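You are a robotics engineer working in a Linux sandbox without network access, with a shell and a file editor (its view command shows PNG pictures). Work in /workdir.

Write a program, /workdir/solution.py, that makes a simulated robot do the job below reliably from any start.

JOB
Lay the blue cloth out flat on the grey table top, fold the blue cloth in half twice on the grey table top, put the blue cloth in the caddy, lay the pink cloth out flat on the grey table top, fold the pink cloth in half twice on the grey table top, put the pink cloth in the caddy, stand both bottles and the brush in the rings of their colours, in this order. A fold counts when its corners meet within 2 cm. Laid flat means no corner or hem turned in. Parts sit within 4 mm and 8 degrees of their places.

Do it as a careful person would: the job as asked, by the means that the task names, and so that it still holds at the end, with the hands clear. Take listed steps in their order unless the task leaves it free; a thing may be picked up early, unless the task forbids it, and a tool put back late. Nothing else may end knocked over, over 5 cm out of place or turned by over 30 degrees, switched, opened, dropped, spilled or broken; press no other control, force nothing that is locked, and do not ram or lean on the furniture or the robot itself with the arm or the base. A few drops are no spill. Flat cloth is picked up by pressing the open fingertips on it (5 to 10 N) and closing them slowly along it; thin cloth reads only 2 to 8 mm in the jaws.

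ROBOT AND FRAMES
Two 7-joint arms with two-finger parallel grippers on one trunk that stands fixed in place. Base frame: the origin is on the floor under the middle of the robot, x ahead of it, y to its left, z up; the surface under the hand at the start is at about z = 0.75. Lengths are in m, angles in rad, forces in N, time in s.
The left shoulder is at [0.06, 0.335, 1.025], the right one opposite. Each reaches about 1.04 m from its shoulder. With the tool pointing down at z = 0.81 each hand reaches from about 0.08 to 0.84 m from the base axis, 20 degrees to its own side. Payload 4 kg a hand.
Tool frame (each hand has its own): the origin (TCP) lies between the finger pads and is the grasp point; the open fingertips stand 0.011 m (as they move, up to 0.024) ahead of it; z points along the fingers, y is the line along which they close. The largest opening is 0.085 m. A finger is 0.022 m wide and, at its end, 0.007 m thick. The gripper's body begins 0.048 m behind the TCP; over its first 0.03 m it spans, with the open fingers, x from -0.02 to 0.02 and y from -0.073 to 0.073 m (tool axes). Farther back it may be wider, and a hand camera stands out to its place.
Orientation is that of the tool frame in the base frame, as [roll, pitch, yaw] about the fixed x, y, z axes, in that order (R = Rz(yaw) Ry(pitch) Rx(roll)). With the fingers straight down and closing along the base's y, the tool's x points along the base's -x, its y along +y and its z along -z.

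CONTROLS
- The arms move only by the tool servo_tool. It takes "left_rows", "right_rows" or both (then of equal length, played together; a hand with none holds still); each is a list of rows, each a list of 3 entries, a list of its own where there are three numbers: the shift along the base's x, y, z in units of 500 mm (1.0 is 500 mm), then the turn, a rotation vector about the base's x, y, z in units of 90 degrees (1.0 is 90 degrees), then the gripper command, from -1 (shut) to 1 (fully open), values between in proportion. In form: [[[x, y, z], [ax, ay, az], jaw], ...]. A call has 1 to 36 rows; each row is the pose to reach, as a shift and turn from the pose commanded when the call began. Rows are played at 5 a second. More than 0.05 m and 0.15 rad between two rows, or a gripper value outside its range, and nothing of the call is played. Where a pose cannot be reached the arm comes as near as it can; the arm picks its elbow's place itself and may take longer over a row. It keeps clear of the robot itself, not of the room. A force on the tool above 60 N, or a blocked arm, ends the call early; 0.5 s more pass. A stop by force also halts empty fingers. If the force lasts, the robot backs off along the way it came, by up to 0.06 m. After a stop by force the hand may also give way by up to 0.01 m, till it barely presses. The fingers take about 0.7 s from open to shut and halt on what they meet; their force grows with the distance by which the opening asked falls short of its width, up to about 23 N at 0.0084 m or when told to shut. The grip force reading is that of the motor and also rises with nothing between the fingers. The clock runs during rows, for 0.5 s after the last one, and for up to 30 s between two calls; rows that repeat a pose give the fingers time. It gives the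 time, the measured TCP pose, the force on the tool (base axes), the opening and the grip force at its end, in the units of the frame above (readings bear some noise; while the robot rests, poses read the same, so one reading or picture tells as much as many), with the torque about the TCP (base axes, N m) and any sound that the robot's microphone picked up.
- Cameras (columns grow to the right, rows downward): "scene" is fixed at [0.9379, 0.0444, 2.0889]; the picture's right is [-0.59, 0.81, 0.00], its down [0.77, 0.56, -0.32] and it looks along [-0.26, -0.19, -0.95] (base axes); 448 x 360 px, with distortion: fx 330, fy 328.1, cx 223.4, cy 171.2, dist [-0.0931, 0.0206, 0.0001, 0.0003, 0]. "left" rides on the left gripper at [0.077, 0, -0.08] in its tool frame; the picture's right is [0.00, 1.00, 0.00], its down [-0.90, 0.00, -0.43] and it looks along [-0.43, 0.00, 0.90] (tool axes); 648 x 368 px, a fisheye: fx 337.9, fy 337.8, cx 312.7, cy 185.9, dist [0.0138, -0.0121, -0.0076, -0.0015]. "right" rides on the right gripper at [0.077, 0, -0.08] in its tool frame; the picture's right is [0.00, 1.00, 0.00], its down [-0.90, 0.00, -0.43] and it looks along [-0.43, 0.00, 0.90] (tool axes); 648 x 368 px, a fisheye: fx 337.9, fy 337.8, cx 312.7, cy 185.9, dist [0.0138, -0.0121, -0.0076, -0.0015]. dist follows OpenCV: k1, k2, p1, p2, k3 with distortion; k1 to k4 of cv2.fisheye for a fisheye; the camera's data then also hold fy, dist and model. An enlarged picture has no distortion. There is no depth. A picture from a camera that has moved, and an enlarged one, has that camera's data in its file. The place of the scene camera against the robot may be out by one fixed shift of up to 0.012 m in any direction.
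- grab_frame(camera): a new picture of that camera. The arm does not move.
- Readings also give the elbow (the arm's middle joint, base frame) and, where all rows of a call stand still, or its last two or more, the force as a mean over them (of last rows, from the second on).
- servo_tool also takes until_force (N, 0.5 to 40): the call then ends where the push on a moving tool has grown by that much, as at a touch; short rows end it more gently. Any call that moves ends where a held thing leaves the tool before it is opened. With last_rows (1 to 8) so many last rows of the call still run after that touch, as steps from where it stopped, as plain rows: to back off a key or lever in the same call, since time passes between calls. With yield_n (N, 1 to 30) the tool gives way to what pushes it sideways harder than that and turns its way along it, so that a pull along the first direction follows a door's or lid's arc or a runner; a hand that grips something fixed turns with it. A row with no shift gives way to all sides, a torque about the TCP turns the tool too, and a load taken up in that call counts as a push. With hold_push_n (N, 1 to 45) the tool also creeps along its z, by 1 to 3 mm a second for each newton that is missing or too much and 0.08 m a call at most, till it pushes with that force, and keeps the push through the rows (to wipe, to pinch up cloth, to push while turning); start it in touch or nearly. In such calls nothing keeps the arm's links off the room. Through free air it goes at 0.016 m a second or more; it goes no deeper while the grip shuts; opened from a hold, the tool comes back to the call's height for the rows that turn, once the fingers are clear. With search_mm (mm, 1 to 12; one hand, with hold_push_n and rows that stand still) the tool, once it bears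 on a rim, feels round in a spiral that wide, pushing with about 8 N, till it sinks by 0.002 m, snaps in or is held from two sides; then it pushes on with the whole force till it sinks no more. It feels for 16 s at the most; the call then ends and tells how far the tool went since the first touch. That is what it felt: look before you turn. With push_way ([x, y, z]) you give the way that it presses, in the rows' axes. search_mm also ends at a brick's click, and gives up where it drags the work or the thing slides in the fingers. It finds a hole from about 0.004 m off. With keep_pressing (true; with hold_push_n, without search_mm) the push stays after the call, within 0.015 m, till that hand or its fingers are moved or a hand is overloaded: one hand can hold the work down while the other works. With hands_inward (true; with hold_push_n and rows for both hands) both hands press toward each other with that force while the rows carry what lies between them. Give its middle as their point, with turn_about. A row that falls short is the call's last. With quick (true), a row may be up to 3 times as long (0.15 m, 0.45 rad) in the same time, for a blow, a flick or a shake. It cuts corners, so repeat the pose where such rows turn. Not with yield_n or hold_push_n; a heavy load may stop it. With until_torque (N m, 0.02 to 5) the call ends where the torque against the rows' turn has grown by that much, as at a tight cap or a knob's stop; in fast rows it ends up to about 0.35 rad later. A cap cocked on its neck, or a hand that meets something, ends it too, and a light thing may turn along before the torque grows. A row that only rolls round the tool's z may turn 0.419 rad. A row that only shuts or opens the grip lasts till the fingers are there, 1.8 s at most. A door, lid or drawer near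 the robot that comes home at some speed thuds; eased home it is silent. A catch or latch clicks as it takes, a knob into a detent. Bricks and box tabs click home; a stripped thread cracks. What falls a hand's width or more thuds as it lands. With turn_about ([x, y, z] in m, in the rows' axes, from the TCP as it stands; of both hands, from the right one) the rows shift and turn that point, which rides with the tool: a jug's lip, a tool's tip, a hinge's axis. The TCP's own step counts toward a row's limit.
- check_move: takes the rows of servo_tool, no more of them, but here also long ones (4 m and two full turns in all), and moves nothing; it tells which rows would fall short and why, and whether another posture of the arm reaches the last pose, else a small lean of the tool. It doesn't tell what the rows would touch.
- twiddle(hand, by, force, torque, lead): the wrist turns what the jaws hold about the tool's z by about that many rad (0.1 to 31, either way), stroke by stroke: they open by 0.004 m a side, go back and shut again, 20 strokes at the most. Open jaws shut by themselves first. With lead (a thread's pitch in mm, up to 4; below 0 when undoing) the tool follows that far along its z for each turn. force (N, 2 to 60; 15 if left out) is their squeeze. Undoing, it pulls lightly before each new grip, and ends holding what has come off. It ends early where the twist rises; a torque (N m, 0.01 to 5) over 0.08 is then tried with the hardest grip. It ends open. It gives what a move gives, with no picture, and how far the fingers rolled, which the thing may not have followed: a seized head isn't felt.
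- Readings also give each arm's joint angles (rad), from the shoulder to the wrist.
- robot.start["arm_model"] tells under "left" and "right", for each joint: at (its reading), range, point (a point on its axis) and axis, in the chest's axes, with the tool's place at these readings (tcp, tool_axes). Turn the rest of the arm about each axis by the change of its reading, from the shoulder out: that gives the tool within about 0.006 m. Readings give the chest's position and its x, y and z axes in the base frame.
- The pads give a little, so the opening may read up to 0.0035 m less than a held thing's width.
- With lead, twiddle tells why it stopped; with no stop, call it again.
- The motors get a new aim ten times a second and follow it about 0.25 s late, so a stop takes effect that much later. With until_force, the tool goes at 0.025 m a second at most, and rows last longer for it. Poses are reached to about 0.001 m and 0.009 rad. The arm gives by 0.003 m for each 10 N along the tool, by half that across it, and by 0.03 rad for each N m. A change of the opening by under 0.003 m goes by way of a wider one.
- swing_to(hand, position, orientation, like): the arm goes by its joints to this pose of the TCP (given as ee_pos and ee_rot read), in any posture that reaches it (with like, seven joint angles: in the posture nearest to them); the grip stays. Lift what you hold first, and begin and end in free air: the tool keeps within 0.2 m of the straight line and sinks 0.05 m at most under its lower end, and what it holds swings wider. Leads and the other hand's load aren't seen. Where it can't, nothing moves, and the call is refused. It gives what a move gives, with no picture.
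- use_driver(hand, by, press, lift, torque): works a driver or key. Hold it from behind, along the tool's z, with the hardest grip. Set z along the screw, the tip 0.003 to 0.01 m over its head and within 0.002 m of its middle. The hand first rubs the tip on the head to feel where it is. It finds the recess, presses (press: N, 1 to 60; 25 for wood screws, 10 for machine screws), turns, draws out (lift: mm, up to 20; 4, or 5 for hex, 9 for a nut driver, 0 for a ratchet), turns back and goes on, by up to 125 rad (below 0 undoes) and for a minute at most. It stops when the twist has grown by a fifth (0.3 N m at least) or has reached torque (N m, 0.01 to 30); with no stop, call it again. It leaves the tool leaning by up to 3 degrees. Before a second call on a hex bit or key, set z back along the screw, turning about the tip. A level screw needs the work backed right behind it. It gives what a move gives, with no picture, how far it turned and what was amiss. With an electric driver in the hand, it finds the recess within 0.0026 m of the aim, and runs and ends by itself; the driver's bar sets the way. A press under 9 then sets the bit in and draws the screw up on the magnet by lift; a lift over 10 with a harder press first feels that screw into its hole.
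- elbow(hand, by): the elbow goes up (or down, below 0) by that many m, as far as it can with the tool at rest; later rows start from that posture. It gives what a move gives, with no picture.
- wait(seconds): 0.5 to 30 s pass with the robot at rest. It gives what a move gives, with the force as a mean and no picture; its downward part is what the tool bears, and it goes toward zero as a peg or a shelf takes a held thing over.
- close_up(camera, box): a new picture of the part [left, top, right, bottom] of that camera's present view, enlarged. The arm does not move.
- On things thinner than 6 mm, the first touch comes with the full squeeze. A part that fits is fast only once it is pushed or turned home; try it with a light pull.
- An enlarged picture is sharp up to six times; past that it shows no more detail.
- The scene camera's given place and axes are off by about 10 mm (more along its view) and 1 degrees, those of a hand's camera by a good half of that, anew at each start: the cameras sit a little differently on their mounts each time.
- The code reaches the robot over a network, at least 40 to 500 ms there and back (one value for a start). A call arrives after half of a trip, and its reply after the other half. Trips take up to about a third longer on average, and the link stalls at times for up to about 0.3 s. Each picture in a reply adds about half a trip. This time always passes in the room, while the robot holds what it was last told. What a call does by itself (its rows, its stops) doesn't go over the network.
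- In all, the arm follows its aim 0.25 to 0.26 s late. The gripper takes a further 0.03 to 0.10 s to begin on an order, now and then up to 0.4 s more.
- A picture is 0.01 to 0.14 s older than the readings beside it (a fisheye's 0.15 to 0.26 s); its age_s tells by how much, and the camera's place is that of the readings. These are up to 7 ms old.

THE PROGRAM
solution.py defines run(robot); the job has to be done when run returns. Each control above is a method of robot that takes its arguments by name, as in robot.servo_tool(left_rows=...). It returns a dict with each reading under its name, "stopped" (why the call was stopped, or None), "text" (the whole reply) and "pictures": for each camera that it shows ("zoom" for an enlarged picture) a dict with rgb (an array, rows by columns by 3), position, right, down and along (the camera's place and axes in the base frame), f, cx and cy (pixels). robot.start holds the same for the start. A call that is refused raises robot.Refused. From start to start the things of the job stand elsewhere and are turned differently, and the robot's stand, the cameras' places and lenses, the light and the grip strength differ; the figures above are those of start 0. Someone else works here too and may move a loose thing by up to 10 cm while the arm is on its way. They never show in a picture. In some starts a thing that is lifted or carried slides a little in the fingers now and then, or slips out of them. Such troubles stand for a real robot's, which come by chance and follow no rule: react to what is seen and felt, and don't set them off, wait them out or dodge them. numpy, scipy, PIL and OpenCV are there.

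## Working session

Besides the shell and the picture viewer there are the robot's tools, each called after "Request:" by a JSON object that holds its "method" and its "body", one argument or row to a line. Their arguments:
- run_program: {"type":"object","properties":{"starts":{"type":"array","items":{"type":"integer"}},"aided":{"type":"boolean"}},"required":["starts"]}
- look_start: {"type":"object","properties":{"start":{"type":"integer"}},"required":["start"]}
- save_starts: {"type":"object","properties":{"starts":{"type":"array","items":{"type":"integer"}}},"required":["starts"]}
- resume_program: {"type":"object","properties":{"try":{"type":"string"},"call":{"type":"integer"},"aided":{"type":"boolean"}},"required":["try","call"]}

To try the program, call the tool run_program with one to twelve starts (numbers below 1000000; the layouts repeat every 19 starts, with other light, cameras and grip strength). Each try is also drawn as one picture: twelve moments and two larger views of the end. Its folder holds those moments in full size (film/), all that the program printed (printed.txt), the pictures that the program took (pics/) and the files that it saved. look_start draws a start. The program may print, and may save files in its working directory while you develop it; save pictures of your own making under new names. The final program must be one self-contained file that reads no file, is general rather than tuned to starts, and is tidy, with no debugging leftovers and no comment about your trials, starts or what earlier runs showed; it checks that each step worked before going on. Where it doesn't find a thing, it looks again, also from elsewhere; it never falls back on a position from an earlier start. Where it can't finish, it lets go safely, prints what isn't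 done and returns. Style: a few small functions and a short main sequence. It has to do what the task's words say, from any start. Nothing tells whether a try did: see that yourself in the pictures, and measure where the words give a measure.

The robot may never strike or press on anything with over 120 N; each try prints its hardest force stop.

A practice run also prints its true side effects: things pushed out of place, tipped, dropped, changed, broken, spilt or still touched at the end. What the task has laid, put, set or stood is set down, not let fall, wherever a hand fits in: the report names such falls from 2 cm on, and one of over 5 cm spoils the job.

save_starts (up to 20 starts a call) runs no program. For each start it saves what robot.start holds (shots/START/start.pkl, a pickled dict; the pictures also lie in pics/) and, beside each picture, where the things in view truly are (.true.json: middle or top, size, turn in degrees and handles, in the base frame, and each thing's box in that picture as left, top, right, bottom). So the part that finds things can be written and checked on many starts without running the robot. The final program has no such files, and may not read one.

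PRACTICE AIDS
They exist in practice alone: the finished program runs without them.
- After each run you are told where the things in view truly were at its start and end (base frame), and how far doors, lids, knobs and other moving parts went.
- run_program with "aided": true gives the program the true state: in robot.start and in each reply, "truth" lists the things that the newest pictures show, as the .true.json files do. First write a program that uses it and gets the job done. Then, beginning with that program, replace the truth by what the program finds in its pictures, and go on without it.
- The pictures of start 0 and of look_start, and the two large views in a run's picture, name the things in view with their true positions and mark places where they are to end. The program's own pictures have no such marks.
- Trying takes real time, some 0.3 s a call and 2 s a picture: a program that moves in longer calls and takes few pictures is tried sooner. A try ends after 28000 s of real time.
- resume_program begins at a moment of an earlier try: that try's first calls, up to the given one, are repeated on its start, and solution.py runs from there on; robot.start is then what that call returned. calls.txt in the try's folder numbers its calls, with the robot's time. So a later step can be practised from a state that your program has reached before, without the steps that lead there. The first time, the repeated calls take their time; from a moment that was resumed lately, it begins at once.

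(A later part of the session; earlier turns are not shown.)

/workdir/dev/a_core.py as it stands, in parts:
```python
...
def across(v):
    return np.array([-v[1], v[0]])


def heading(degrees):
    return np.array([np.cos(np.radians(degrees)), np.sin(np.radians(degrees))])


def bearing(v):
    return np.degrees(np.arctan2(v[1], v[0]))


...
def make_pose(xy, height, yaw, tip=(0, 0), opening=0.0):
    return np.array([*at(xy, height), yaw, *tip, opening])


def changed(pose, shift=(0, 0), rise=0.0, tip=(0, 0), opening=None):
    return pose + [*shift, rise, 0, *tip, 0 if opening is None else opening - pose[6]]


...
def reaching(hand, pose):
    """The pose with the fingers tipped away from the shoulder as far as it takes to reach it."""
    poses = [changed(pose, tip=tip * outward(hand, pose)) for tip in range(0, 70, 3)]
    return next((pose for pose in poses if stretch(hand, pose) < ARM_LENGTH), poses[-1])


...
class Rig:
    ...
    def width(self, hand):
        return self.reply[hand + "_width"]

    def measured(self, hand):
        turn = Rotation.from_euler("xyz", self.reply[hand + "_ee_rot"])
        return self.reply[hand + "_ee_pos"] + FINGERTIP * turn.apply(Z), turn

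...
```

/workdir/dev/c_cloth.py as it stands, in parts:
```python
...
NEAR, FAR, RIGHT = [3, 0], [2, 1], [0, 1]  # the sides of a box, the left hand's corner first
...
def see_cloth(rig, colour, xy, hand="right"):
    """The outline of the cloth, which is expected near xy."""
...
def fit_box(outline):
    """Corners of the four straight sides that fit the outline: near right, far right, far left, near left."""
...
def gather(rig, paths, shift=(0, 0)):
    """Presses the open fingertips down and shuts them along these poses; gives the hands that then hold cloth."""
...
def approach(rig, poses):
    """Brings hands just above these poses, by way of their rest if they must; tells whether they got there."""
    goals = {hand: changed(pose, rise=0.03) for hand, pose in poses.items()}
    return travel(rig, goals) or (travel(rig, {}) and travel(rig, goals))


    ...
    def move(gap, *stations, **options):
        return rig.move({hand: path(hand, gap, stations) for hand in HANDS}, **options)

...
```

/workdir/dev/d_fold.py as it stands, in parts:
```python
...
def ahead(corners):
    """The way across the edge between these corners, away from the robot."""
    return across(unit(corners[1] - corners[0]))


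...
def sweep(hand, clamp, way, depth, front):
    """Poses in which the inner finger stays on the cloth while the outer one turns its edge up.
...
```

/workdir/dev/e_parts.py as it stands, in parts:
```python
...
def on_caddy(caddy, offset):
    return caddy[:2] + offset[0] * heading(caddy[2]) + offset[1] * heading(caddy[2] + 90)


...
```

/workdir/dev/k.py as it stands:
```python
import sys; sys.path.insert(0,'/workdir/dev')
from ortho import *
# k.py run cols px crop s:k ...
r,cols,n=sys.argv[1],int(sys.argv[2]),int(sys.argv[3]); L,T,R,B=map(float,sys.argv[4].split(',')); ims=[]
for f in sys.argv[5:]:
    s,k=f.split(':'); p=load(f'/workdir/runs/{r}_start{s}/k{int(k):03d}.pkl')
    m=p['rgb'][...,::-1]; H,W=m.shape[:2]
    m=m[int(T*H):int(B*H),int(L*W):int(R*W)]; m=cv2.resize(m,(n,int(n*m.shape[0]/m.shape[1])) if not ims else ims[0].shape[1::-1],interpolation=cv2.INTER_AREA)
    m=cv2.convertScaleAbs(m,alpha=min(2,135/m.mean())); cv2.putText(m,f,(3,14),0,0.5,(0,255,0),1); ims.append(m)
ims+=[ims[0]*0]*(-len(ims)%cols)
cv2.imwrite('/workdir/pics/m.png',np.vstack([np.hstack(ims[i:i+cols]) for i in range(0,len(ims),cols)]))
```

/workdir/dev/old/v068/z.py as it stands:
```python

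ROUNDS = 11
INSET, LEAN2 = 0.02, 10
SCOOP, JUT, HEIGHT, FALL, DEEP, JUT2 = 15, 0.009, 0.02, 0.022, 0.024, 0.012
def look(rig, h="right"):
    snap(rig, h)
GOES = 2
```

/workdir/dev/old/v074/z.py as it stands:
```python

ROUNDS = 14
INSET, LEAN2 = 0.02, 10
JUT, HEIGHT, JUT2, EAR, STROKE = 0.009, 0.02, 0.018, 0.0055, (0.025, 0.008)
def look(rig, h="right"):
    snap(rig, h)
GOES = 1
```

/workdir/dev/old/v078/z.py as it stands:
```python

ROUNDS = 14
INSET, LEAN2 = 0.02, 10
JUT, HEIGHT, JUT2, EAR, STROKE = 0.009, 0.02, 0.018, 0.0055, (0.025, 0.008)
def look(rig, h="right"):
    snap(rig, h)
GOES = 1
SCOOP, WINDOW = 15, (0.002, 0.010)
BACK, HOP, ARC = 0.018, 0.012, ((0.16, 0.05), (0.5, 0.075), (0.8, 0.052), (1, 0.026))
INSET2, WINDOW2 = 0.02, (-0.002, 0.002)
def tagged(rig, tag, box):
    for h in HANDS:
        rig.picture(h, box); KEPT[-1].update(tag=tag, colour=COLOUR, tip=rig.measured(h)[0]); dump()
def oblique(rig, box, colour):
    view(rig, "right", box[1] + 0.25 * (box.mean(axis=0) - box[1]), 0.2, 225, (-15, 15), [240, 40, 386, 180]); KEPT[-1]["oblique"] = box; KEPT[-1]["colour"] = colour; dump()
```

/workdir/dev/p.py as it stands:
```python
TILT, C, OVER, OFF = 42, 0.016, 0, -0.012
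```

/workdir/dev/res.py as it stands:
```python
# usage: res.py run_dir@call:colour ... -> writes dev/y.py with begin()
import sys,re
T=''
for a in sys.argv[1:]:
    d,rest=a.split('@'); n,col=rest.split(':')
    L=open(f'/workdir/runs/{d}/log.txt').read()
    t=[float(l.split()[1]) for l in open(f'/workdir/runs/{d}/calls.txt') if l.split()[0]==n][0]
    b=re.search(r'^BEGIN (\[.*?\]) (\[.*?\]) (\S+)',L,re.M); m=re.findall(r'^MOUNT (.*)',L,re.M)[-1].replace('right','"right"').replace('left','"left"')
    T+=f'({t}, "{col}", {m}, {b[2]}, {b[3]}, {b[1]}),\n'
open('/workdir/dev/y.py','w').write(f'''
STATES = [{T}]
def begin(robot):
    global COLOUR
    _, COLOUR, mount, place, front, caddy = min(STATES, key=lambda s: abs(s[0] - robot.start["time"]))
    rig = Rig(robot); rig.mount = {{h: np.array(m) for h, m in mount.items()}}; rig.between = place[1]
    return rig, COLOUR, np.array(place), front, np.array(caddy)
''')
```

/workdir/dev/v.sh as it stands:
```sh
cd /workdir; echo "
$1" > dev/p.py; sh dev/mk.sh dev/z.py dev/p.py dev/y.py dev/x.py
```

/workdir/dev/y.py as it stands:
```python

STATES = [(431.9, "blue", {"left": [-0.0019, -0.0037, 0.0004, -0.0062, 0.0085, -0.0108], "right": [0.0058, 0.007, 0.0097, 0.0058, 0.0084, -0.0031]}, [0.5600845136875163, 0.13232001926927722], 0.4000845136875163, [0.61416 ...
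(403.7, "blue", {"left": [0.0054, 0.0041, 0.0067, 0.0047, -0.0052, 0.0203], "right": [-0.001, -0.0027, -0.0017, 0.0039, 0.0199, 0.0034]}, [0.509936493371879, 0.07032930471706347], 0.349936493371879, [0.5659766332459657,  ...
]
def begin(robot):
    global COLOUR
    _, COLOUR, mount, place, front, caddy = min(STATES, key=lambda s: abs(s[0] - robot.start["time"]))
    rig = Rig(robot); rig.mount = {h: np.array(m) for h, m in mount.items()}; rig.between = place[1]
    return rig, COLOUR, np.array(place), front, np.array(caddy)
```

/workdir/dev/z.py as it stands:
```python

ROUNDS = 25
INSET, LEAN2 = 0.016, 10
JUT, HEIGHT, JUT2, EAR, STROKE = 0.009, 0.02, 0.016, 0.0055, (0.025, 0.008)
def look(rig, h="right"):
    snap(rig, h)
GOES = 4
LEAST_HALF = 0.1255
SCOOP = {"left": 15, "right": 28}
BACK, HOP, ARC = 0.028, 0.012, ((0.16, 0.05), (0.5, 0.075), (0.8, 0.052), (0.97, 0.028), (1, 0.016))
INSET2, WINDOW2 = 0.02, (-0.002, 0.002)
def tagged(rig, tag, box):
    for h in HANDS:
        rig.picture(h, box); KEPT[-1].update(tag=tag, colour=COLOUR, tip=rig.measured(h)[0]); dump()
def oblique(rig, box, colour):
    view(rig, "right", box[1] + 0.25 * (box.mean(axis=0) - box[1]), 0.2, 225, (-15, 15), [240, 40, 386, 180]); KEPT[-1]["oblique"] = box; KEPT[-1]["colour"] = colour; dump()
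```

```bash
cd /workdir; python3 dev/k.py 084 4 400 0.3,0.2,0.7,0.85 42:81 42:115 44:60 44:126 50:80 54:45 54:135 56:82 38:66 40:154 50:46 55:141; sed -n 1,104p dev/b_see.py
```

```text
# ---------------------------------------------------------------- cameras

CAMERA_ON_TOOL = np.array([0.077, 0.0, -0.08 - FINGERTIP])
WIDE, NARROW = [130, 30, 496, 230], [170, 20, 456, 240]
LEFT_VIEW = dict(yaw=180, slant=(-5, 14), distance=0.36)
# Hue, its tolerance and the least saturation, in OpenCV's units.
COLOURS = {"blue": (106, 9, 95), "pink": (169, 9, 50),
           "teal": (87, 8, 75), "red": (1, 5, 85), "yellow": (23, 7, 100)}


def axes(pic):
    return np.array([pic["right"], pic["down"], pic["along"]])


def remounted(pic, error):
    """The picture with its camera shifted and turned by the error of the mount."""
    right, down, along = Rotation.from_rotvec(error[3:]).as_matrix().T @ axes(pic)
    return dict(pic, position=pic["position"] + error[:3] @ axes(pic), right=right, down=down, along=along)


def lens(pic):
    matrix = np.array([[pic["f"], 0, pic["cx"]], [0, pic.get("fy", pic["f"]), pic["cy"]], [0, 0, 1]])
    return cv2.fisheye if pic.get("model") == "fisheye" else cv2, matrix, np.array(pic.get("dist", [0.0] * 4))


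def rays(pic, pixels):
    model, matrix, dist = lens(pic)
    flat = model.undistortPoints(np.asarray(pixels, float).reshape(-1, 1, 2), matrix, dist).reshape(-1, 2)
    return unit(flat @ axes(pic)[:2] + pic["along"])


def on_plane(pic, pixels, height):
    way = rays(pic, pixels)
    return (pic["position"] + way * (TABLE + height - pic["position"][2]) / np.minimum(way[:, 2:], -0.01))[:, :2]


def pixels_of(pic, points):
    """Where points are in a picture that has no distortion."""
    seen = (points - pic["position"]) @ axes(pic).T
    return pic["f"] * seen[..., :2] / np.maximum(seen[..., 2:], 0.01) + [pic["cx"], pic["cy"]]


def colour_mask(pic, colour):
    """Pixels of that colour, after the cast that the grey things show is taken out."""
    rgb = cv2.GaussianBlur(pic["rgb"], (0, 0), 0.8)
    grey = cv2.inRange(cv2.cvtColor(rgb, cv2.COLOR_RGB2HSV), (0, 0, 50), (180, 80, 245))
    cast = np.array(cv2.mean(rgb, grey)[:3]) + 1
    hsv = cv2.cvtColor((rgb * (cast.min() / cast)).astype(np.uint8), cv2.COLOR_RGB2HSV).astype(int)
    hue, tolerance, saturation = COLOURS[colour]
    near = np.abs((hsv[..., 0] - hue + 90) % 180 - 90) <= tolerance
    return (near & (hsv[..., 1] >= saturation) & (hsv[..., 2] >= 18)).astype(np.uint8)


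def view(rig, hand, xy, distance=0.42, yaw=90, slant=(0, 0), box=WIDE):
    """A hand camera's picture of a place on the table, from as nearly above as the arm reaches."""
    def pose(extra):
        tip = slant + extra * outward(hand, xy) - 15 * heading(yaw * SIDE[hand])
        gaze = attitude(yaw * SIDE[hand], *tip).apply(CAMERA_ON_TOOL + distance * np.array([-0.259, 0, 0.966]))
        return np.array([*(at(xy, 0) - gaze), yaw * SIDE[hand], *tip, OPEN])
    poses = [pose(extra) for extra in range(0, 46, 3)]
    goal = next((p for p in poses if stretch(hand, p) < ARM_LENGTH), poses[-1])
    travel(rig, {hand: goal})
    rig.wait(0.5)
    return rig.picture(hand, box)


def outlooks(rig, xy):
    """The hands' pictures of the table round xy, from one place after another."""
    for shift in ((0, 0), (0, -0.15), (-0.15, 0), (0.15, 0), (0, 0.3), (0, 0.6)):
        spot = np.add(xy, np.multiply(shift, (1, np.sign(rig.between - xy[1]))))
        yield view(rig, "left", spot, **LEFT_VIEW) if spot[1] > rig.between + 0.1 else view(rig, "right", spot)


def features(pic):
    grey = cv2.createCLAHE(4.0, (8, 8)).apply(cv2.cvtColor(pic["rgb"], cv2.COLOR_RGB2GRAY))
    points, codes = cv2.SIFT_create(4000, contrastThreshold=0.01).detectAndCompute(grey, None)
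    return np.array([point.pt for point in points]), codes


def matches(first, second):
    pairs = [a for a, b in cv2.BFMatcher().knnMatch(first[1], second[1], 2) if a.distance < 0.75 * b.distance]
    return first[0][[m.queryIdx for m in pairs]], second[0][[m.trainIdx for m in pairs]]


def calibrate(rig, hand, xy):
    """Finds the mount error with which four views of the cloth's weave at xy agree."""
    yaws = (30, 80, 130, 200) if hand == "right" else (290, 255, 215, 175)
    views = zip((0.3, 0.24, 0.36, 0.27), yaws, ((20, 0), (0, -10 * SIDE[hand]), (0, 0), (-8, 0)))
    pics = [view(rig, hand, xy, *style, NARROW) for style in views]
    found = [features(pic) for pic in pics]
    pairs = [(i, j, *matches(found[i], found[j])) for i, j in itertools.combinations(range(len(pics)), 2)]

    def gaps(error):
        true = [remounted(pic, error) for pic in pics]
        return np.concatenate([0.05 * error] + [
            unit(np.cross(rays(true[i], a), rays(true[j], b))) @ (true[i]["position"] - true[j]["position"])
            for i, j, a, b in pairs if len(a)])
    error = np.zeros(6)
    for scale in (0.003, 0.0005):
        error = least_squares(gaps, error, loss="cauchy", f_scale=scale).x
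    if np.sum(np.abs(gaps(error)) < 0.0005) > 100 and norm(error[:3]) < 0.02 and norm(error[3:]) < 0.035:
        rig.mount[hand] = error
```

View /workdir/pics/m.png

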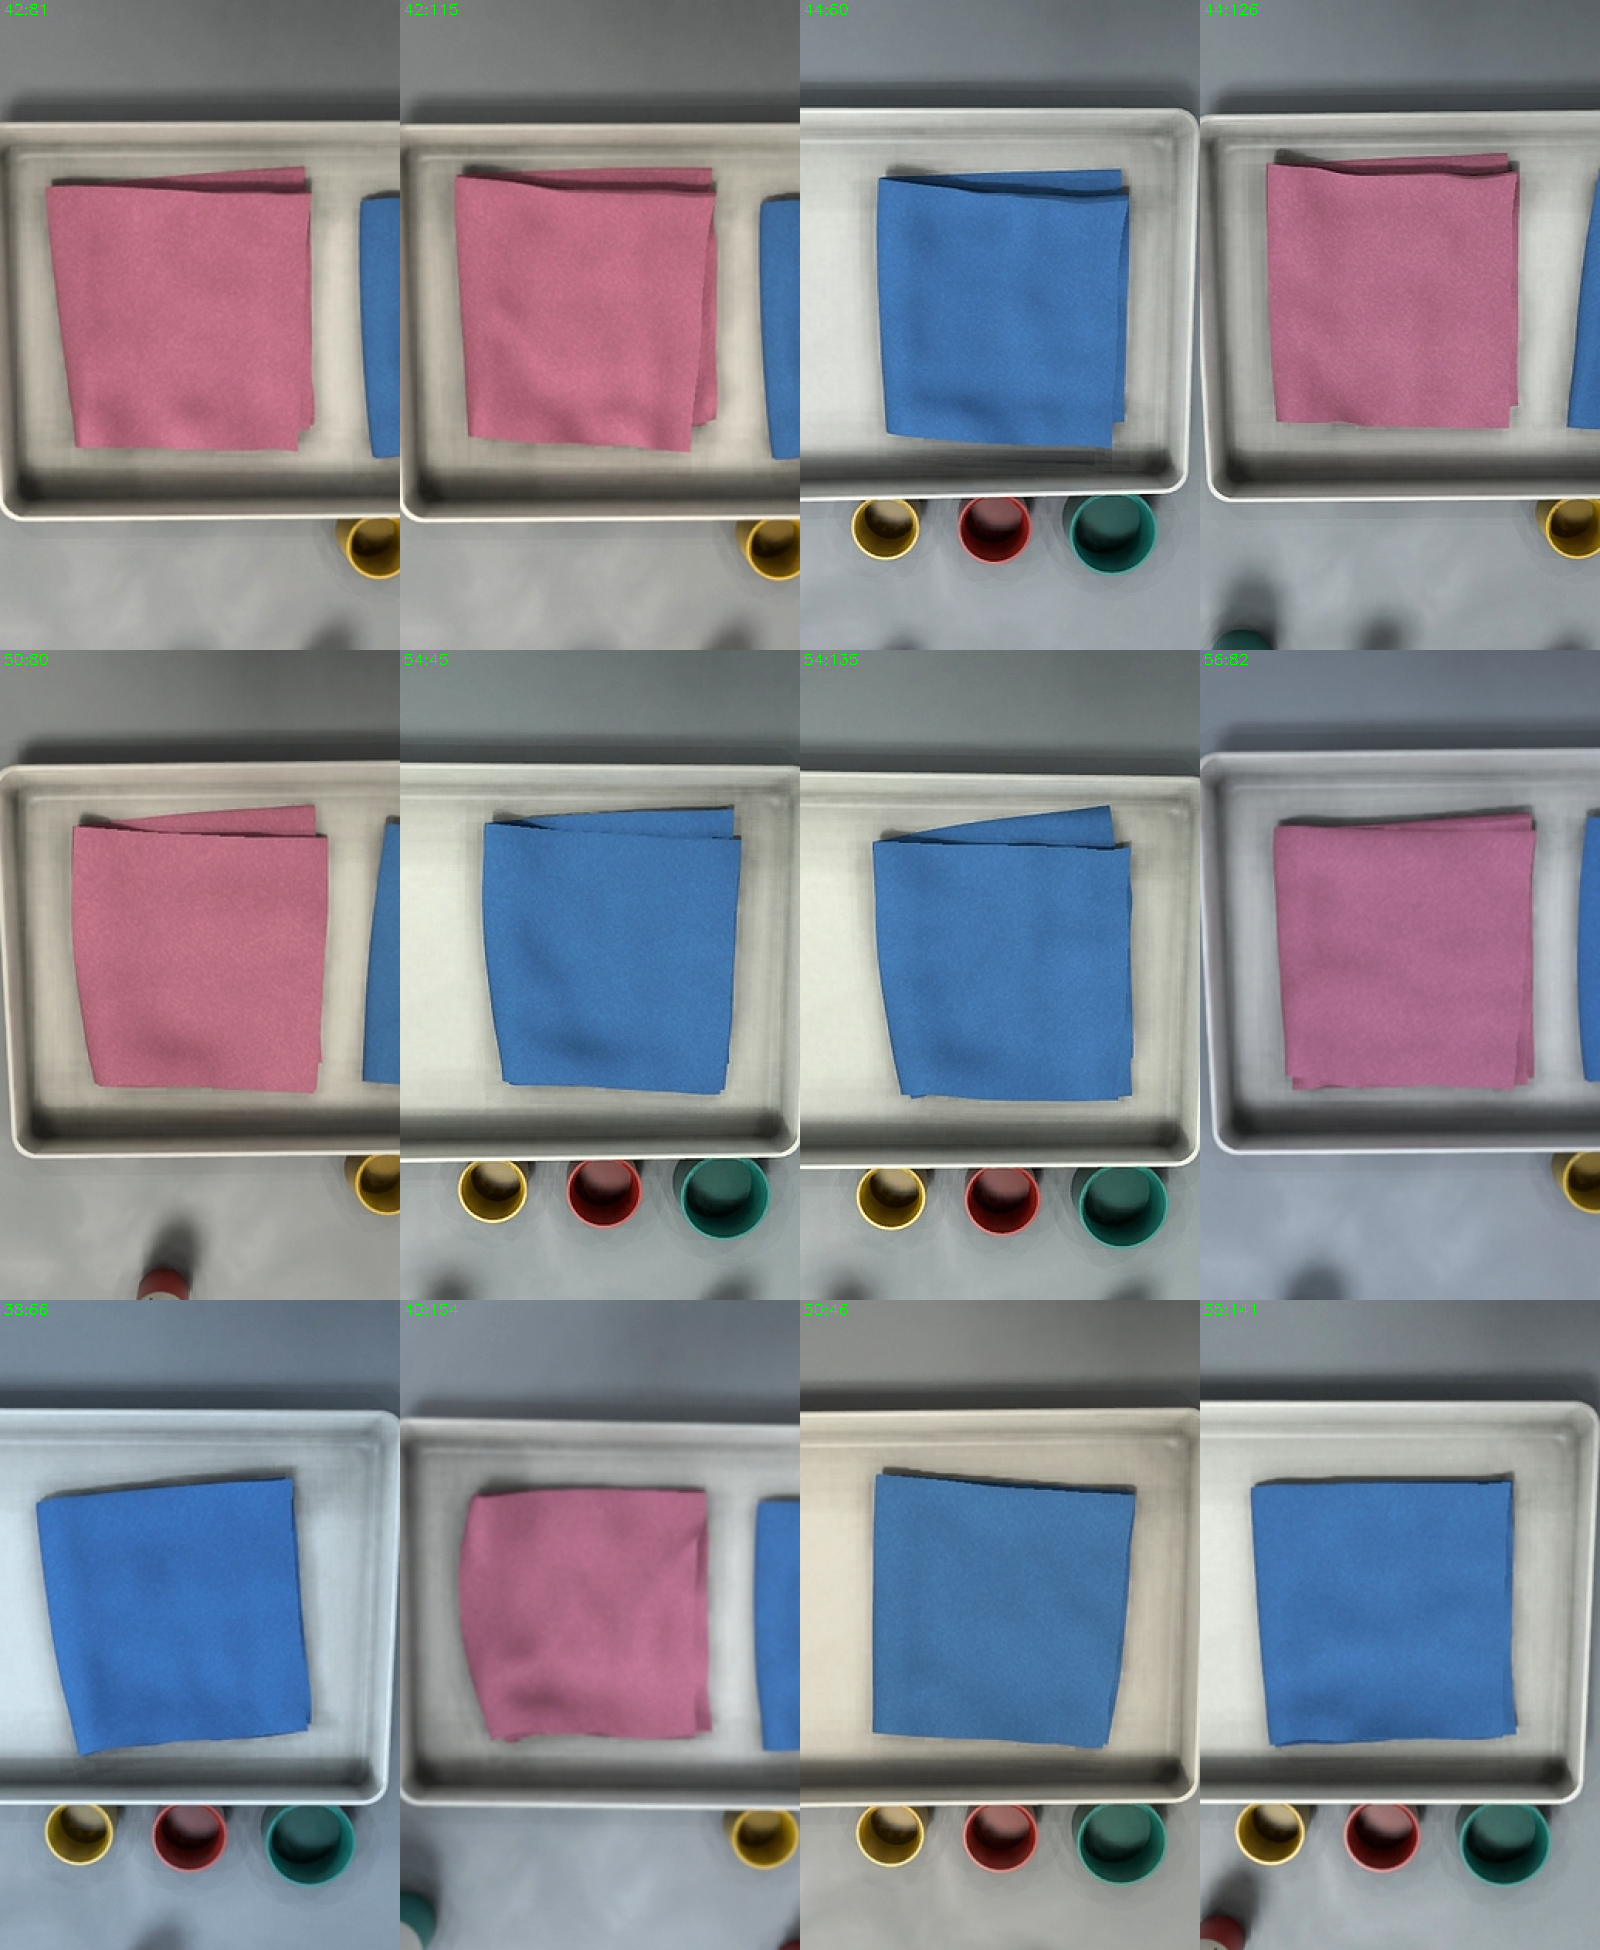

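```bash
cd /workdir; grep -n -A14 "SEEN k044" runs/084_start54/log.txt | cut -c1-220; grep  "SEEN k05[0-9]" runs/084_start44/log.txt | cut -c1-60; grep  "SEEN k06[0-3]" runs/084_start51/log.txt | cut -c1-60
```

```text
342:SEEN k044 #205 t=443 blue cover 0.26 [[136, 135, 130, 134], [4, 6, 2, 3], 5] [[0.399, -0.015, 0.751], [0.389, -0.016, 0.751], [0.385, -0.013, 0.752], [0.391, -0.015, 0.75]] 0.27 0.764
343-NOTE jut 14 14
344-   #206 t=446 w692 travel right 0.400 0.052 0.770 -90 28 0 0.041 miss 3 w 0.0413 F [0.1, -0.1, 0.3] q 0.5 1.0 -1.0 1.9 1.5 1.2 -0.7 elb -0.16  
345-   #207 t=447 w693 gather right 0.400 0.052 0.741 -90 28 0 0.041 miss 1 w 0.0413 F [0.0, -0.1, 0.1] q 0.6 1.0 -0.9 1.9 1.6 1.2 -0.8 elb -0.15  
346-   #208 t=452 w710 gather right 0.418 0.052 0.752 -90 0 0 0.000 miss 4 w 0.003 F [-0.9, 0.9, 8.9] q 0.3 1.1 -1.1 1.5 1.1 1.2 -0.0 elb -0.24  
347-   #209 t=453 w714 gather right 0.430 0.052 0.772 -90 0 0 0.000 miss 5 w 0.003 F [0.8, 0.2, 0.4] q 0.3 1.1 -1.1 1.5 1.1 1.2 0.0 elb -0.24  
348-gather (, {right: ([0.3999, 0.0519, 0.7404, -89.7634, 27.9998, 0.1156, 0.0408], [0.3999, 0.0519, 0.7404, -89.7634, 27.9998, 0.1156, 0.0408], [0.4013, 0.0519, 0.7411, -89.7634, 27.9998, 0.1156, 0.0377], [0.4026, 0.051
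349-WIDTHS [0.003]
350-   #211 t=463 w753 move right 0.703 -0.204 0.764 -0 0 20 0.000 miss 2 w 0.003 F [0.5, 0.4, -0.1] q -0.4 1.5 -1.5 1.0 1.2 1.4 2.6 elb -0.50  
351-   #211 t=463 w753 stow right 0.703 -0.204 0.764 -0 0 20 0.000 miss 2 w 0.003 F [0.5, 0.4, -0.1] q -0.4 1.5 -1.5 1.0 1.2 1.4 2.6 elb -0.50  
352-   #212 t=466 w759 stow right 0.702 -0.212 0.822 -0 0 20 0.030 miss 1 w 0.0302 F [0.1, 0.4, -0.7] q -0.4 1.4 -1.5 1.0 1.1 1.5 2.6 elb -0.50  
353-   #213 t=469 w760 travel right 0.688 -0.216 1.049 -90 3 16 0.085 miss 1 w 0.0853 F [0.0, -0.5, 0.5] q -0.1 0.8 -0.5 0.6 0.1 1.7 1.4 elb -0.37  
354-   #215 pic 45 right
355-see_cloth (, blue, [0.7033, -0.1645]) -> arr
356-SEEN k045 #215 t=470 blue cover 0.27 [[125, 150, 136, 135], [4, 4, 5, 5], 4] [[0.765, -0.217, 0.755], [0.766, -0.23, 0.755], [0.763, -0.232, 0.756], [0.768, -0.215, 0.755]] 0.27 0.774
SEEN k055 #313 t=782 blue cover 0.26 [[133, 131, 133, 138], 
SEEN k056 #319 t=800 blue cover 0.26 [[133, 131, 133, 138], 
SEEN k059 #332 t=827 blue cover 0.26 [[131, 136, 135, 134], 
SEEN k062 #346 t=713 blue cover 0.26 [[132, 134, 133, 132], 
SEEN k063 #356 t=738 blue cover 0.27 [[129, 149, 133, 134], 
```

```bash
cd /workdir; python3 dev/res.py 084_start54@205:blue 084_start51@346:blue 079_start35@226:blue; cat > dev/x.py <<'EOF'

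def look(rig, tag=""):
    global ORDER
    r = rig.robot.close_up(camera="right", box=[163, 68, 463, 368]); c = np.array([t["own_corners"] for t in r["truth"] if t["name"] == COLOUR + " cloth"][0])
    cv2.imwrite("p%03dr.png" % rig.robot.n, r["pictures"]["zoom"]["rgb"][..., ::-1])
    p = rig.measured("right")[0]; y = rig.pose["right"][3]
    print(tag, *["%.0f,%.0f,%.0f" % (1000 * (q - p)[:2] @ heading(y), 1000 * (q - p)[:2] @ heading(y - 90), 1000 * (q - p)[2]) for q in c], rig.width("right"))

def stow(rig, caddy, along):
    start = rig.pose["right"][:2] + [0.012, 0]
    path = [*(make_pose(start + [0.085, 0] - 0.085 * heading(turn), 0.055, turn - 90) for turn in range(0, 91, 10)),
            *(make_pose(on_caddy(caddy, (along, side)), height, caddy[2], (0, tip)) for side, height, tip in STATIONS)]
    for part in ([path[:1], path[1:10], *([p] for p in path[10:])] if STAGES else [path]):
        rig.move({"right": [reaching("right", pose) for pose in part]}, speed=0.1); look(rig, "s")
    pose = changed(rig.pose["right"], (0, -0.008), opening=0.03)
    rig.move({"right": [pose, pose, pose, changed(pose, (0, -0.012), 0.02), changed(pose, rise=0.06)]}, speed=0.05)

def run(robot):
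    rig, colour, place, front, caddy = begin(robot)
    box = fit_box(see_cloth(rig, colour, np.array([front + 0.05, 0.06]))); way = ahead(box[NEAR])
    grip = make_pose(box[NEAR].mean(axis=0) + OFF * across(way), 0, bearing(way) - 90); depth = front + C - grip[0]; clamp = changed(grip, depth * way)
    def pose(reach, tilt):
        opening = reach / heading(tilt)[0]
        return changed(clamp, -reach / 2 * way, -opening / 2 * heading(tilt)[1], tilt * way, opening)
    if TILT:
        steps = [(depth + 0.006, TILT)] + [(r, TILT) for r in np.linspace(depth + 0.006, C + 0.003, 10)] + list(np.linspace((C + 0.003, TILT), (C, OVER), 9))[1:] + [(C / 2, OVER / 2), (0, 0), (0, 0)]
        path = [pose(*s) for s in steps]
    else:
        path = sweep("right", clamp, way, depth, front)
    approach(rig, {"right": path[0]}); look(rig, "pre"); gather(rig, {"right": path}, 0.012 * way); look(rig, "grip")
    stow(rig, caddy, 0.079 - OFF); look(rig, "end")
EOF
sh dev/v.sh "TILT, C, OVER, OFF, STAGES, STATIONS = 0, 0.018, -12, 0, 1, ((0.16, 0.06, 10), (0.06, 0.055, 15), (-0.025, 0.035, 20), (-0.04, 0.014, 20))"
```

```text
(no output)
```

Request:
{"method": "resume_program", "body": {
  "try": "084_start54",
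  "call": 205,
  "aided": true
}}

```text
start 54: the program ran to its end; ended at 477 s after 23 calls; force stops 0; side effects: none; picture: runs/085_start54/film.png
truly, at the start (base frame, m): blue cloth middle [0.509, 0.434, 0.771], its own corners [[0.515, 0.445, 0.751], [0.514, 0.364, 0.754], [0.488, 0.458, 0.79], [0.587, 0.515, 0.751]], 27% lying open; grey table top top [0.8, 0.1, 0.75], turned 90.0 degrees; caddy top [0.622, -0.165, 0.754], turned -90.0 degrees; pink cloth middle [0.743, 0.467, 0.765], its own corners [[0.669, 0.495, 0.751], [0.732, 0.445, 0.751], [0.868, 0.434, 0.751], [0.806, 0.519, 0.753]], 26% lying open; spray bottle middle [0.497, -0.366, 0.81], turned -149.0 degrees; polish bottle middle [0.756, -0.383, 0.795], turned 154.0 degrees; dusting brush middle [0.595, -0.387, 0.798], turned 62.0 degrees; panel caddy middle [0.622, -0.188, 0.77], turned -90.0 degrees
truly, at the end (base frame, m): blue cloth middle [0.713, -0.163, 0.757], its own corners [[0.774, -0.219, 0.755], [0.773, -0.234, 0.755], [0.769, -0.236, 0.755], [0.776, -0.219, 0.755]], 28% lying open; grey table top top [0.8, 0.1, 0.75], turned 90.0 degrees; caddy top [0.622, -0.167, 0.754], turned -90.0 degrees; pink cloth middle [0.743, 0.467, 0.765], its own corners [[0.669, 0.495, 0.751], [0.732, 0.445, 0.751], [0.868, 0.434, 0.751], [0.806, 0.519, 0.753]], 26% lying open; spray bottle middle [0.497, -0.366, 0.81], turned -149.0 degrees; polish bottle middle [0.756, -0.383, 0.795], turned 154.0 degrees; dusting brush middle [0.595, -0.387, 0.798], turned 62.0 degrees; panel caddy middle [0.622, -0.19, 0.77], turned -90.0 degrees
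pre 69,3,-18 70,13,-18 67,17,-17 69,11,-19 0.0416
grip 64,9,9 65,13,20 63,4,27 63,11,12 0.0029
s 65,4,7 67,7,20 65,-2,26 65,5,7 0.0029
s 60,21,4 61,21,12 63,-7,27 62,21,2 0.0029
s 65,0,7 66,8,15 63,6,21 66,0,5 0.0029
s 65,9,5 64,20,12 63,15,23 67,10,4 0.0029
s 64,12,-3 61,24,3 62,19,17 65,12,-4 0.0029
s 65,10,1 63,22,7 62,17,20 66,9,0 0.0029
end 66,4,-69 65,19,-69 61,21,-69 68,4,-69 0.0295
```

```bash
cd /workdir; cat dev/ps.py; ls runs/085_start54; python3 - <<'EOF'
import cv2,glob,numpy as np
ims=[cv2.resize(cv2.imread(f),(400,400)) for f in sorted(glob.glob('/workdir/runs/085_start54/p*r.png'))][:8]
cv2.imwrite('/workdir/pics/m.png',np.vstack([np.hstack(ims[:4]),np.hstack(ims[4:])]))
EOF
```

```text
import sys,glob,cv2,numpy as np
# ps.py cols px crop(l,t,r,b in 0..1) runs...
cols,n=int(sys.argv[1]),int(sys.argv[2]); l,t,r,b=map(float,sys.argv[3].split(',')); ims=[]
for d in sys.argv[4:]:
    for f in sorted(glob.glob(f'/workdir/runs/{d}*/p[0-9]*.png')):
        m=cv2.imread(f); h,w=m.shape[:2]; m=m[int(t*h):int(b*h),int(l*w):int(r*w)]; m=cv2.resize(m,(n,int(n*m.shape[0]/m.shape[1])),interpolation=cv2.INTER_AREA)
        m=cv2.convertScaleAbs(m,alpha=min(2,135/m.mean())); cv2.putText(m,f.split('runs/')[1].replace('_start',':')[:-4],(3,12),0,0.42,(0,255,0),1); ims.append(m)
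ims+=[ims[0]*0]*(-len(ims)%cols)
cv2.imwrite('/workdir/pics/m.png',np.vstack([np.hstack(ims[i:i+cols]) for i in range(0,len(ims),cols)]))
calls.txt
film
film.png
k000.pkl
log.txt
p005r.png
p009r.png
p011r.png
p013r.png
p015r.png
p017r.png
p019r.png
p021r.png
p023r.png
pics
printed.txt
solution.py
```

View /workdir/pics/m.png

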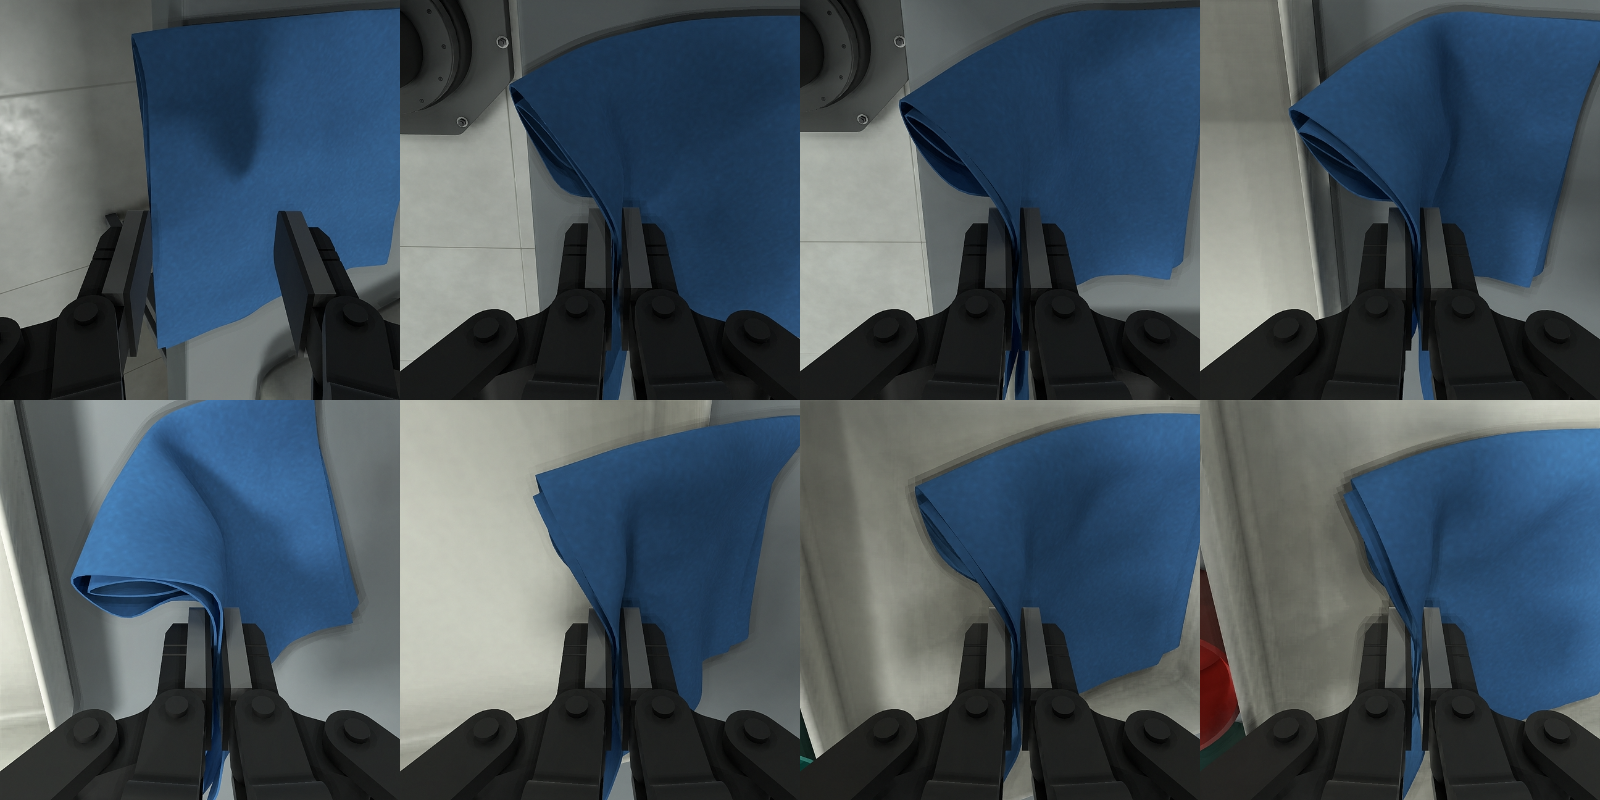

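```bash
cd /workdir; sh dev/v.sh "TILT, C, OVER, OFF, STAGES, STATIONS = 0, 0.018, -12, 0, 0, ((0.16, 0.06, 0), (0.06, 0.055, -15), (-0.02, 0.03, -25), (-0.045, 0.014, -25), (-0.04, 0.014, 20))"
```

```text
(no output)
```

Request:
{"method": "resume_program", "body": {
  "try": "084_start54",
  "call": 205,
  "aided": true
}}

```text
start 54: the program ran to its end; ended at 474 s after 14 calls; force stops 0; side effects: none; picture: runs/086_start54/film.png
truly, at the start (base frame, m): blue cloth middle [0.509, 0.434, 0.771], its own corners [[0.515, 0.445, 0.751], [0.514, 0.364, 0.754], [0.488, 0.458, 0.79], [0.587, 0.515, 0.751]], 27% lying open; grey table top top [0.8, 0.1, 0.75], turned 90.0 degrees; caddy top [0.622, -0.165, 0.754], turned -90.0 degrees; pink cloth middle [0.743, 0.467, 0.765], its own corners [[0.669, 0.495, 0.751], [0.732, 0.445, 0.751], [0.868, 0.434, 0.751], [0.806, 0.519, 0.753]], 26% lying open; spray bottle middle [0.497, -0.366, 0.81], turned -149.0 degrees; polish bottle middle [0.756, -0.383, 0.795], turned 154.0 degrees; dusting brush middle [0.595, -0.387, 0.798], turned 62.0 degrees; panel caddy middle [0.622, -0.188, 0.77], turned -90.0 degrees
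truly, at the end (base frame, m): blue cloth middle [0.712, -0.168, 0.757], its own corners [[0.776, -0.221, 0.755], [0.775, -0.236, 0.755], [0.773, -0.237, 0.755], [0.774, -0.226, 0.755]], 27% lying open; grey table top top [0.8, 0.1, 0.75], turned 90.0 degrees; caddy top [0.622, -0.166, 0.754], turned -90.0 degrees; pink cloth middle [0.743, 0.467, 0.765], its own corners [[0.669, 0.495, 0.751], [0.732, 0.445, 0.751], [0.868, 0.434, 0.751], [0.806, 0.519, 0.753]], 26% lying open; spray bottle middle [0.497, -0.366, 0.81], turned -149.0 degrees; polish bottle middle [0.756, -0.383, 0.795], turned 154.0 degrees; dusting brush middle [0.595, -0.387, 0.798], turned 62.0 degrees; panel caddy middle [0.622, -0.189, 0.77], turned -90.0 degrees
pre 69,3,-18 70,13,-18 67,17,-17 69,11,-19 0.0411
grip 63,16,1 65,17,17 63,9,25 62,19,5 0.0029
s 65,14,-4 61,24,9 61,19,19 63,18,-2 0.0029
end 66,7,-67 65,22,-67 63,23,-67 64,12,-67 0.0299
```

```bash
cd /workdir; sh dev/v.sh "TILT, C, OVER, OFF, STAGES, STATIONS = 28, 0.018, -12, 0, 0, ((0.16, 0.06, 10), (0.06, 0.055, 15), (-0.025, 0.035, 20), (-0.04, 0.014, 20))"
```

```text
(no output)
```

Request:
{"method": "resume_program", "body": {
  "try": "084_start54",
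  "call": 205,
  "aided": true
}}

```text
start 54: the program ran to its end; ended at 473 s after 15 calls; force stops 0; side effects: none; picture: runs/087_start54/film.png
truly, at the start (base frame, m): blue cloth middle [0.509, 0.434, 0.771], its own corners [[0.515, 0.445, 0.751], [0.514, 0.364, 0.754], [0.488, 0.458, 0.79], [0.587, 0.515, 0.751]], 27% lying open; grey table top top [0.8, 0.1, 0.75], turned 90.0 degrees; caddy top [0.622, -0.165, 0.754], turned -90.0 degrees; pink cloth middle [0.743, 0.467, 0.765], its own corners [[0.669, 0.495, 0.751], [0.732, 0.445, 0.751], [0.868, 0.434, 0.751], [0.806, 0.519, 0.753]], 26% lying open; spray bottle middle [0.497, -0.366, 0.81], turned -149.0 degrees; polish bottle middle [0.756, -0.383, 0.795], turned 154.0 degrees; dusting brush middle [0.595, -0.387, 0.798], turned 62.0 degrees; panel caddy middle [0.622, -0.188, 0.77], turned -90.0 degrees
truly, at the end (base frame, m): blue cloth middle [0.711, -0.163, 0.757], its own corners [[0.775, -0.215, 0.756], [0.774, -0.232, 0.755], [0.771, -0.235, 0.756], [0.775, -0.215, 0.754]], 28% lying open; grey table top top [0.8, 0.1, 0.75], turned 90.0 degrees; caddy top [0.622, -0.166, 0.754], turned -90.0 degrees; pink cloth middle [0.743, 0.467, 0.765], its own corners [[0.669, 0.495, 0.751], [0.732, 0.445, 0.751], [0.868, 0.434, 0.751], [0.806, 0.519, 0.753]], 26% lying open; spray bottle middle [0.497, -0.366, 0.81], turned -149.0 degrees; polish bottle middle [0.756, -0.383, 0.795], turned 154.0 degrees; dusting brush middle [0.595, -0.387, 0.798], turned 62.0 degrees; panel caddy middle [0.622, -0.189, 0.77], turned -90.0 degrees
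pre 69,2,-18 70,12,-18 67,16,-17 69,10,-19 0.0439
grip 66,13,2 65,14,19 64,9,25 64,16,7 0.0036
s 66,8,-3 64,22,8 63,19,18 66,8,-5 0.0036
end 65,1,-67 64,18,-68 61,21,-67 65,1,-69 0.0304
```

```bash
cd /workdir; sh dev/v.sh "TILT, C, OVER, OFF, STAGES, STATIONS = 28, 0.018, -12, -0.035, 0, ((0.16, 0.06, 10), (0.06, 0.055, 15), (-0.025, 0.035, 20), (-0.04, 0.014, 20))"
```

```text
(no output)
```

Request:
{"method": "resume_program", "body": {
  "try": "084_start54",
  "call": 205,
  "aided": true
}}

```text
start 54: the program ran to its end; ended at 473 s after 14 calls; force stops 0; side effects: none; picture: runs/088_start54/film.png
truly, at the start (base frame, m): blue cloth middle [0.509, 0.434, 0.771], its own corners [[0.515, 0.445, 0.751], [0.514, 0.364, 0.754], [0.488, 0.458, 0.79], [0.587, 0.515, 0.751]], 27% lying open; grey table top top [0.8, 0.1, 0.75], turned 90.0 degrees; caddy top [0.622, -0.165, 0.754], turned -90.0 degrees; pink cloth middle [0.743, 0.467, 0.765], its own corners [[0.669, 0.495, 0.751], [0.732, 0.445, 0.751], [0.868, 0.434, 0.751], [0.806, 0.519, 0.753]], 26% lying open; spray bottle middle [0.497, -0.366, 0.81], turned -149.0 degrees; polish bottle middle [0.756, -0.383, 0.795], turned 154.0 degrees; dusting brush middle [0.595, -0.387, 0.798], turned 62.0 degrees; panel caddy middle [0.622, -0.188, 0.77], turned -90.0 degrees
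truly, at the end (base frame, m): blue cloth middle [0.72, -0.159, 0.757], its own corners [[0.775, -0.222, 0.755], [0.769, -0.237, 0.755], [0.765, -0.238, 0.756], [0.774, -0.223, 0.755]], 28% lying open; grey table top top [0.8, 0.1, 0.75], turned 90.0 degrees; caddy top [0.622, -0.166, 0.754], turned -90.0 degrees; pink cloth middle [0.743, 0.467, 0.765], its own corners [[0.669, 0.495, 0.751], [0.732, 0.445, 0.751], [0.868, 0.434, 0.751], [0.806, 0.519, 0.753]], 26% lying open; spray bottle middle [0.497, -0.366, 0.81], turned -149.0 degrees; polish bottle middle [0.756, -0.383, 0.795], turned 154.0 degrees; dusting brush middle [0.595, -0.387, 0.798], turned 62.0 degrees; panel caddy middle [0.622, -0.189, 0.77], turned -90.0 degrees
pre 34,2,-18 35,12,-18 32,15,-17 34,10,-19 0.0439
grip 30,3,11 28,4,25 28,-2,24 28,5,11 0.0031
s 29,7,12 25,13,22 26,8,24 29,9,9 0.0031
end 31,8,-68 25,23,-68 21,24,-67 30,9,-68 0.0299
```

```bash
cd /workdir; sh dev/v.sh "TILT, C, OVER, OFF, STAGES, STATIONS = 0, 0.008, -12, 0, 0, ((0.16, 0.06, 10), (0.06, 0.055, 15), (-0.025, 0.035, 20), (-0.04, 0.014, 20))"
```

```text
(no output)
```

Request:
{"method": "resume_program", "body": {
  "try": "084_start54",
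  "call": 205,
  "aided": true
}}

```text
start 54: the program ran to its end; ended at 471 s after 14 calls; force stops 0; side effects: none; picture: runs/089_start54/film.png
truly, at the start (base frame, m): blue cloth middle [0.509, 0.434, 0.771], its own corners [[0.515, 0.445, 0.751], [0.514, 0.364, 0.754], [0.488, 0.458, 0.79], [0.587, 0.515, 0.751]], 27% lying open; grey table top top [0.8, 0.1, 0.75], turned 90.0 degrees; caddy top [0.622, -0.165, 0.754], turned -90.0 degrees; pink cloth middle [0.743, 0.467, 0.765], its own corners [[0.669, 0.495, 0.751], [0.732, 0.445, 0.751], [0.868, 0.434, 0.751], [0.806, 0.519, 0.753]], 26% lying open; spray bottle middle [0.497, -0.366, 0.81], turned -149.0 degrees; polish bottle middle [0.756, -0.383, 0.795], turned 154.0 degrees; dusting brush middle [0.595, -0.387, 0.798], turned 62.0 degrees; panel caddy middle [0.622, -0.188, 0.77], turned -90.0 degrees
truly, at the end (base frame, m): blue cloth middle [0.709, -0.165, 0.757], its own corners [[0.776, -0.216, 0.755], [0.774, -0.229, 0.755], [0.772, -0.232, 0.756], [0.776, -0.219, 0.754]], 26% lying open; grey table top top [0.8, 0.1, 0.75], turned 90.0 degrees; caddy top [0.622, -0.166, 0.754], turned -90.0 degrees; pink cloth middle [0.743, 0.467, 0.765], its own corners [[0.669, 0.495, 0.751], [0.732, 0.445, 0.751], [0.868, 0.434, 0.751], [0.806, 0.519, 0.753]], 26% lying open; spray bottle middle [0.497, -0.366, 0.81], turned -149.0 degrees; polish bottle middle [0.756, -0.383, 0.795], turned 154.0 degrees; dusting brush middle [0.595, -0.387, 0.798], turned 62.0 degrees; panel caddy middle [0.622, -0.189, 0.77], turned -90.0 degrees
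pre 69,-3,-21 70,7,-21 67,11,-20 69,5,-22 0.0323
grip 61,22,-5 62,20,11 63,4,20 60,25,-1 0.0027
s 65,9,-6 62,20,4 62,14,15 65,11,-7 0.0033
end 66,1,-70 64,14,-70 62,17,-69 66,4,-71 0.0301
```

```bash
cd /workdir; sh dev/v.sh "TILT, C, OVER, OFF, STAGES, STATIONS = 0, 0.026, -12, 0, 0, ((0.16, 0.06, 10), (0.06, 0.055, 15), (-0.025, 0.035, 20), (-0.04, 0.014, 20))"
```

```text
(no output)
```

Request:
{"method": "resume_program", "body": {
  "try": "084_start54",
  "call": 205,
  "aided": true
}}

```text
start 54: the program ran to its end; ended at 471 s after 14 calls; force stops 0; side effects: none; picture: runs/090_start54/film.png
truly, at the start (base frame, m): blue cloth middle [0.509, 0.434, 0.771], its own corners [[0.515, 0.445, 0.751], [0.514, 0.364, 0.754], [0.488, 0.458, 0.79], [0.587, 0.515, 0.751]], 27% lying open; grey table top top [0.8, 0.1, 0.75], turned 90.0 degrees; caddy top [0.622, -0.165, 0.754], turned -90.0 degrees; pink cloth middle [0.743, 0.467, 0.765], its own corners [[0.669, 0.495, 0.751], [0.732, 0.445, 0.751], [0.868, 0.434, 0.751], [0.806, 0.519, 0.753]], 26% lying open; spray bottle middle [0.497, -0.366, 0.81], turned -149.0 degrees; polish bottle middle [0.756, -0.383, 0.795], turned 154.0 degrees; dusting brush middle [0.595, -0.387, 0.798], turned 62.0 degrees; panel caddy middle [0.622, -0.188, 0.77], turned -90.0 degrees
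truly, at the end (base frame, m): blue cloth middle [0.707, -0.174, 0.758], its own corners [[0.771, -0.223, 0.755], [0.773, -0.242, 0.755], [0.77, -0.245, 0.755], [0.714, -0.177, 0.755]], 27% lying open; grey table top top [0.8, 0.1, 0.75], turned 90.0 degrees; caddy top [0.622, -0.166, 0.754], turned -90.0 degrees; pink cloth middle [0.743, 0.467, 0.765], its own corners [[0.669, 0.495, 0.751], [0.732, 0.445, 0.751], [0.868, 0.434, 0.751], [0.806, 0.519, 0.753]], 26% lying open; spray bottle middle [0.497, -0.366, 0.81], turned -149.0 degrees; polish bottle middle [0.756, -0.383, 0.795], turned 154.0 degrees; dusting brush middle [0.595, -0.387, 0.798], turned 62.0 degrees; panel caddy middle [0.622, -0.189, 0.77], turned -90.0 degrees
pre 69,8,-17 70,18,-17 67,22,-16 69,16,-18 0.0483
grip 55,28,10 64,25,22 65,14,32 56,29,11 0.0034
s 61,18,-9 63,31,8 64,27,21 6,-29,-10 0.0034
end 61,8,-68 63,27,-68 60,30,-68 4,-38,-68 0.0307
```

```bash
cd /workdir; sh dev/v.sh "TILT, C, OVER, OFF, STAGES, STATIONS = 0, 0.009, -12, -0.035, 0, ((0.16, 0.06, 10), (0.06, 0.055, 15), (-0.025, 0.035, 20), (-0.04, 0.014, 20))"
```

```text
(no output)
```

Request:
{"method": "resume_program", "body": {
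  "try": "084_start54",
  "call": 205,
  "aided": true
}}

```text
start 54: the program ran to its end; ended at 472 s after 14 calls; force stops 0; side effects: none; picture: runs/091_start54/film.png
truly, at the start (base frame, m): blue cloth middle [0.509, 0.434, 0.771], its own corners [[0.515, 0.445, 0.751], [0.514, 0.364, 0.754], [0.488, 0.458, 0.79], [0.587, 0.515, 0.751]], 27% lying open; grey table top top [0.8, 0.1, 0.75], turned 90.0 degrees; caddy top [0.622, -0.165, 0.754], turned -90.0 degrees; pink cloth middle [0.743, 0.467, 0.765], its own corners [[0.669, 0.495, 0.751], [0.732, 0.445, 0.751], [0.868, 0.434, 0.751], [0.806, 0.519, 0.753]], 26% lying open; spray bottle middle [0.497, -0.366, 0.81], turned -149.0 degrees; polish bottle middle [0.756, -0.383, 0.795], turned 154.0 degrees; dusting brush middle [0.595, -0.387, 0.798], turned 62.0 degrees; panel caddy middle [0.622, -0.188, 0.77], turned -90.0 degrees
truly, at the end (base frame, m): blue cloth middle [0.723, -0.158, 0.757], its own corners [[0.775, -0.222, 0.755], [0.768, -0.238, 0.755], [0.766, -0.237, 0.757], [0.774, -0.224, 0.755]], 27% lying open; grey table top top [0.8, 0.1, 0.75], turned 90.0 degrees; caddy top [0.622, -0.166, 0.754], turned -90.0 degrees; pink cloth middle [0.743, 0.467, 0.765], its own corners [[0.669, 0.495, 0.751], [0.732, 0.445, 0.751], [0.868, 0.434, 0.751], [0.806, 0.519, 0.753]], 26% lying open; spray bottle middle [0.497, -0.366, 0.81], turned -149.0 degrees; polish bottle middle [0.756, -0.383, 0.795], turned 154.0 degrees; dusting brush middle [0.595, -0.387, 0.798], turned 62.0 degrees; panel caddy middle [0.622, -0.189, 0.77], turned -90.0 degrees
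pre 34,-3,-21 35,7,-21 32,11,-20 34,5,-22 0.0335
grip 28,7,12 26,5,27 24,-1,26 28,8,11 0.0027
s 29,10,8 23,15,22 22,8,24 29,11,7 0.0027
end 30,7,-68 23,23,-68 21,22,-66 29,9,-68 0.0298
```

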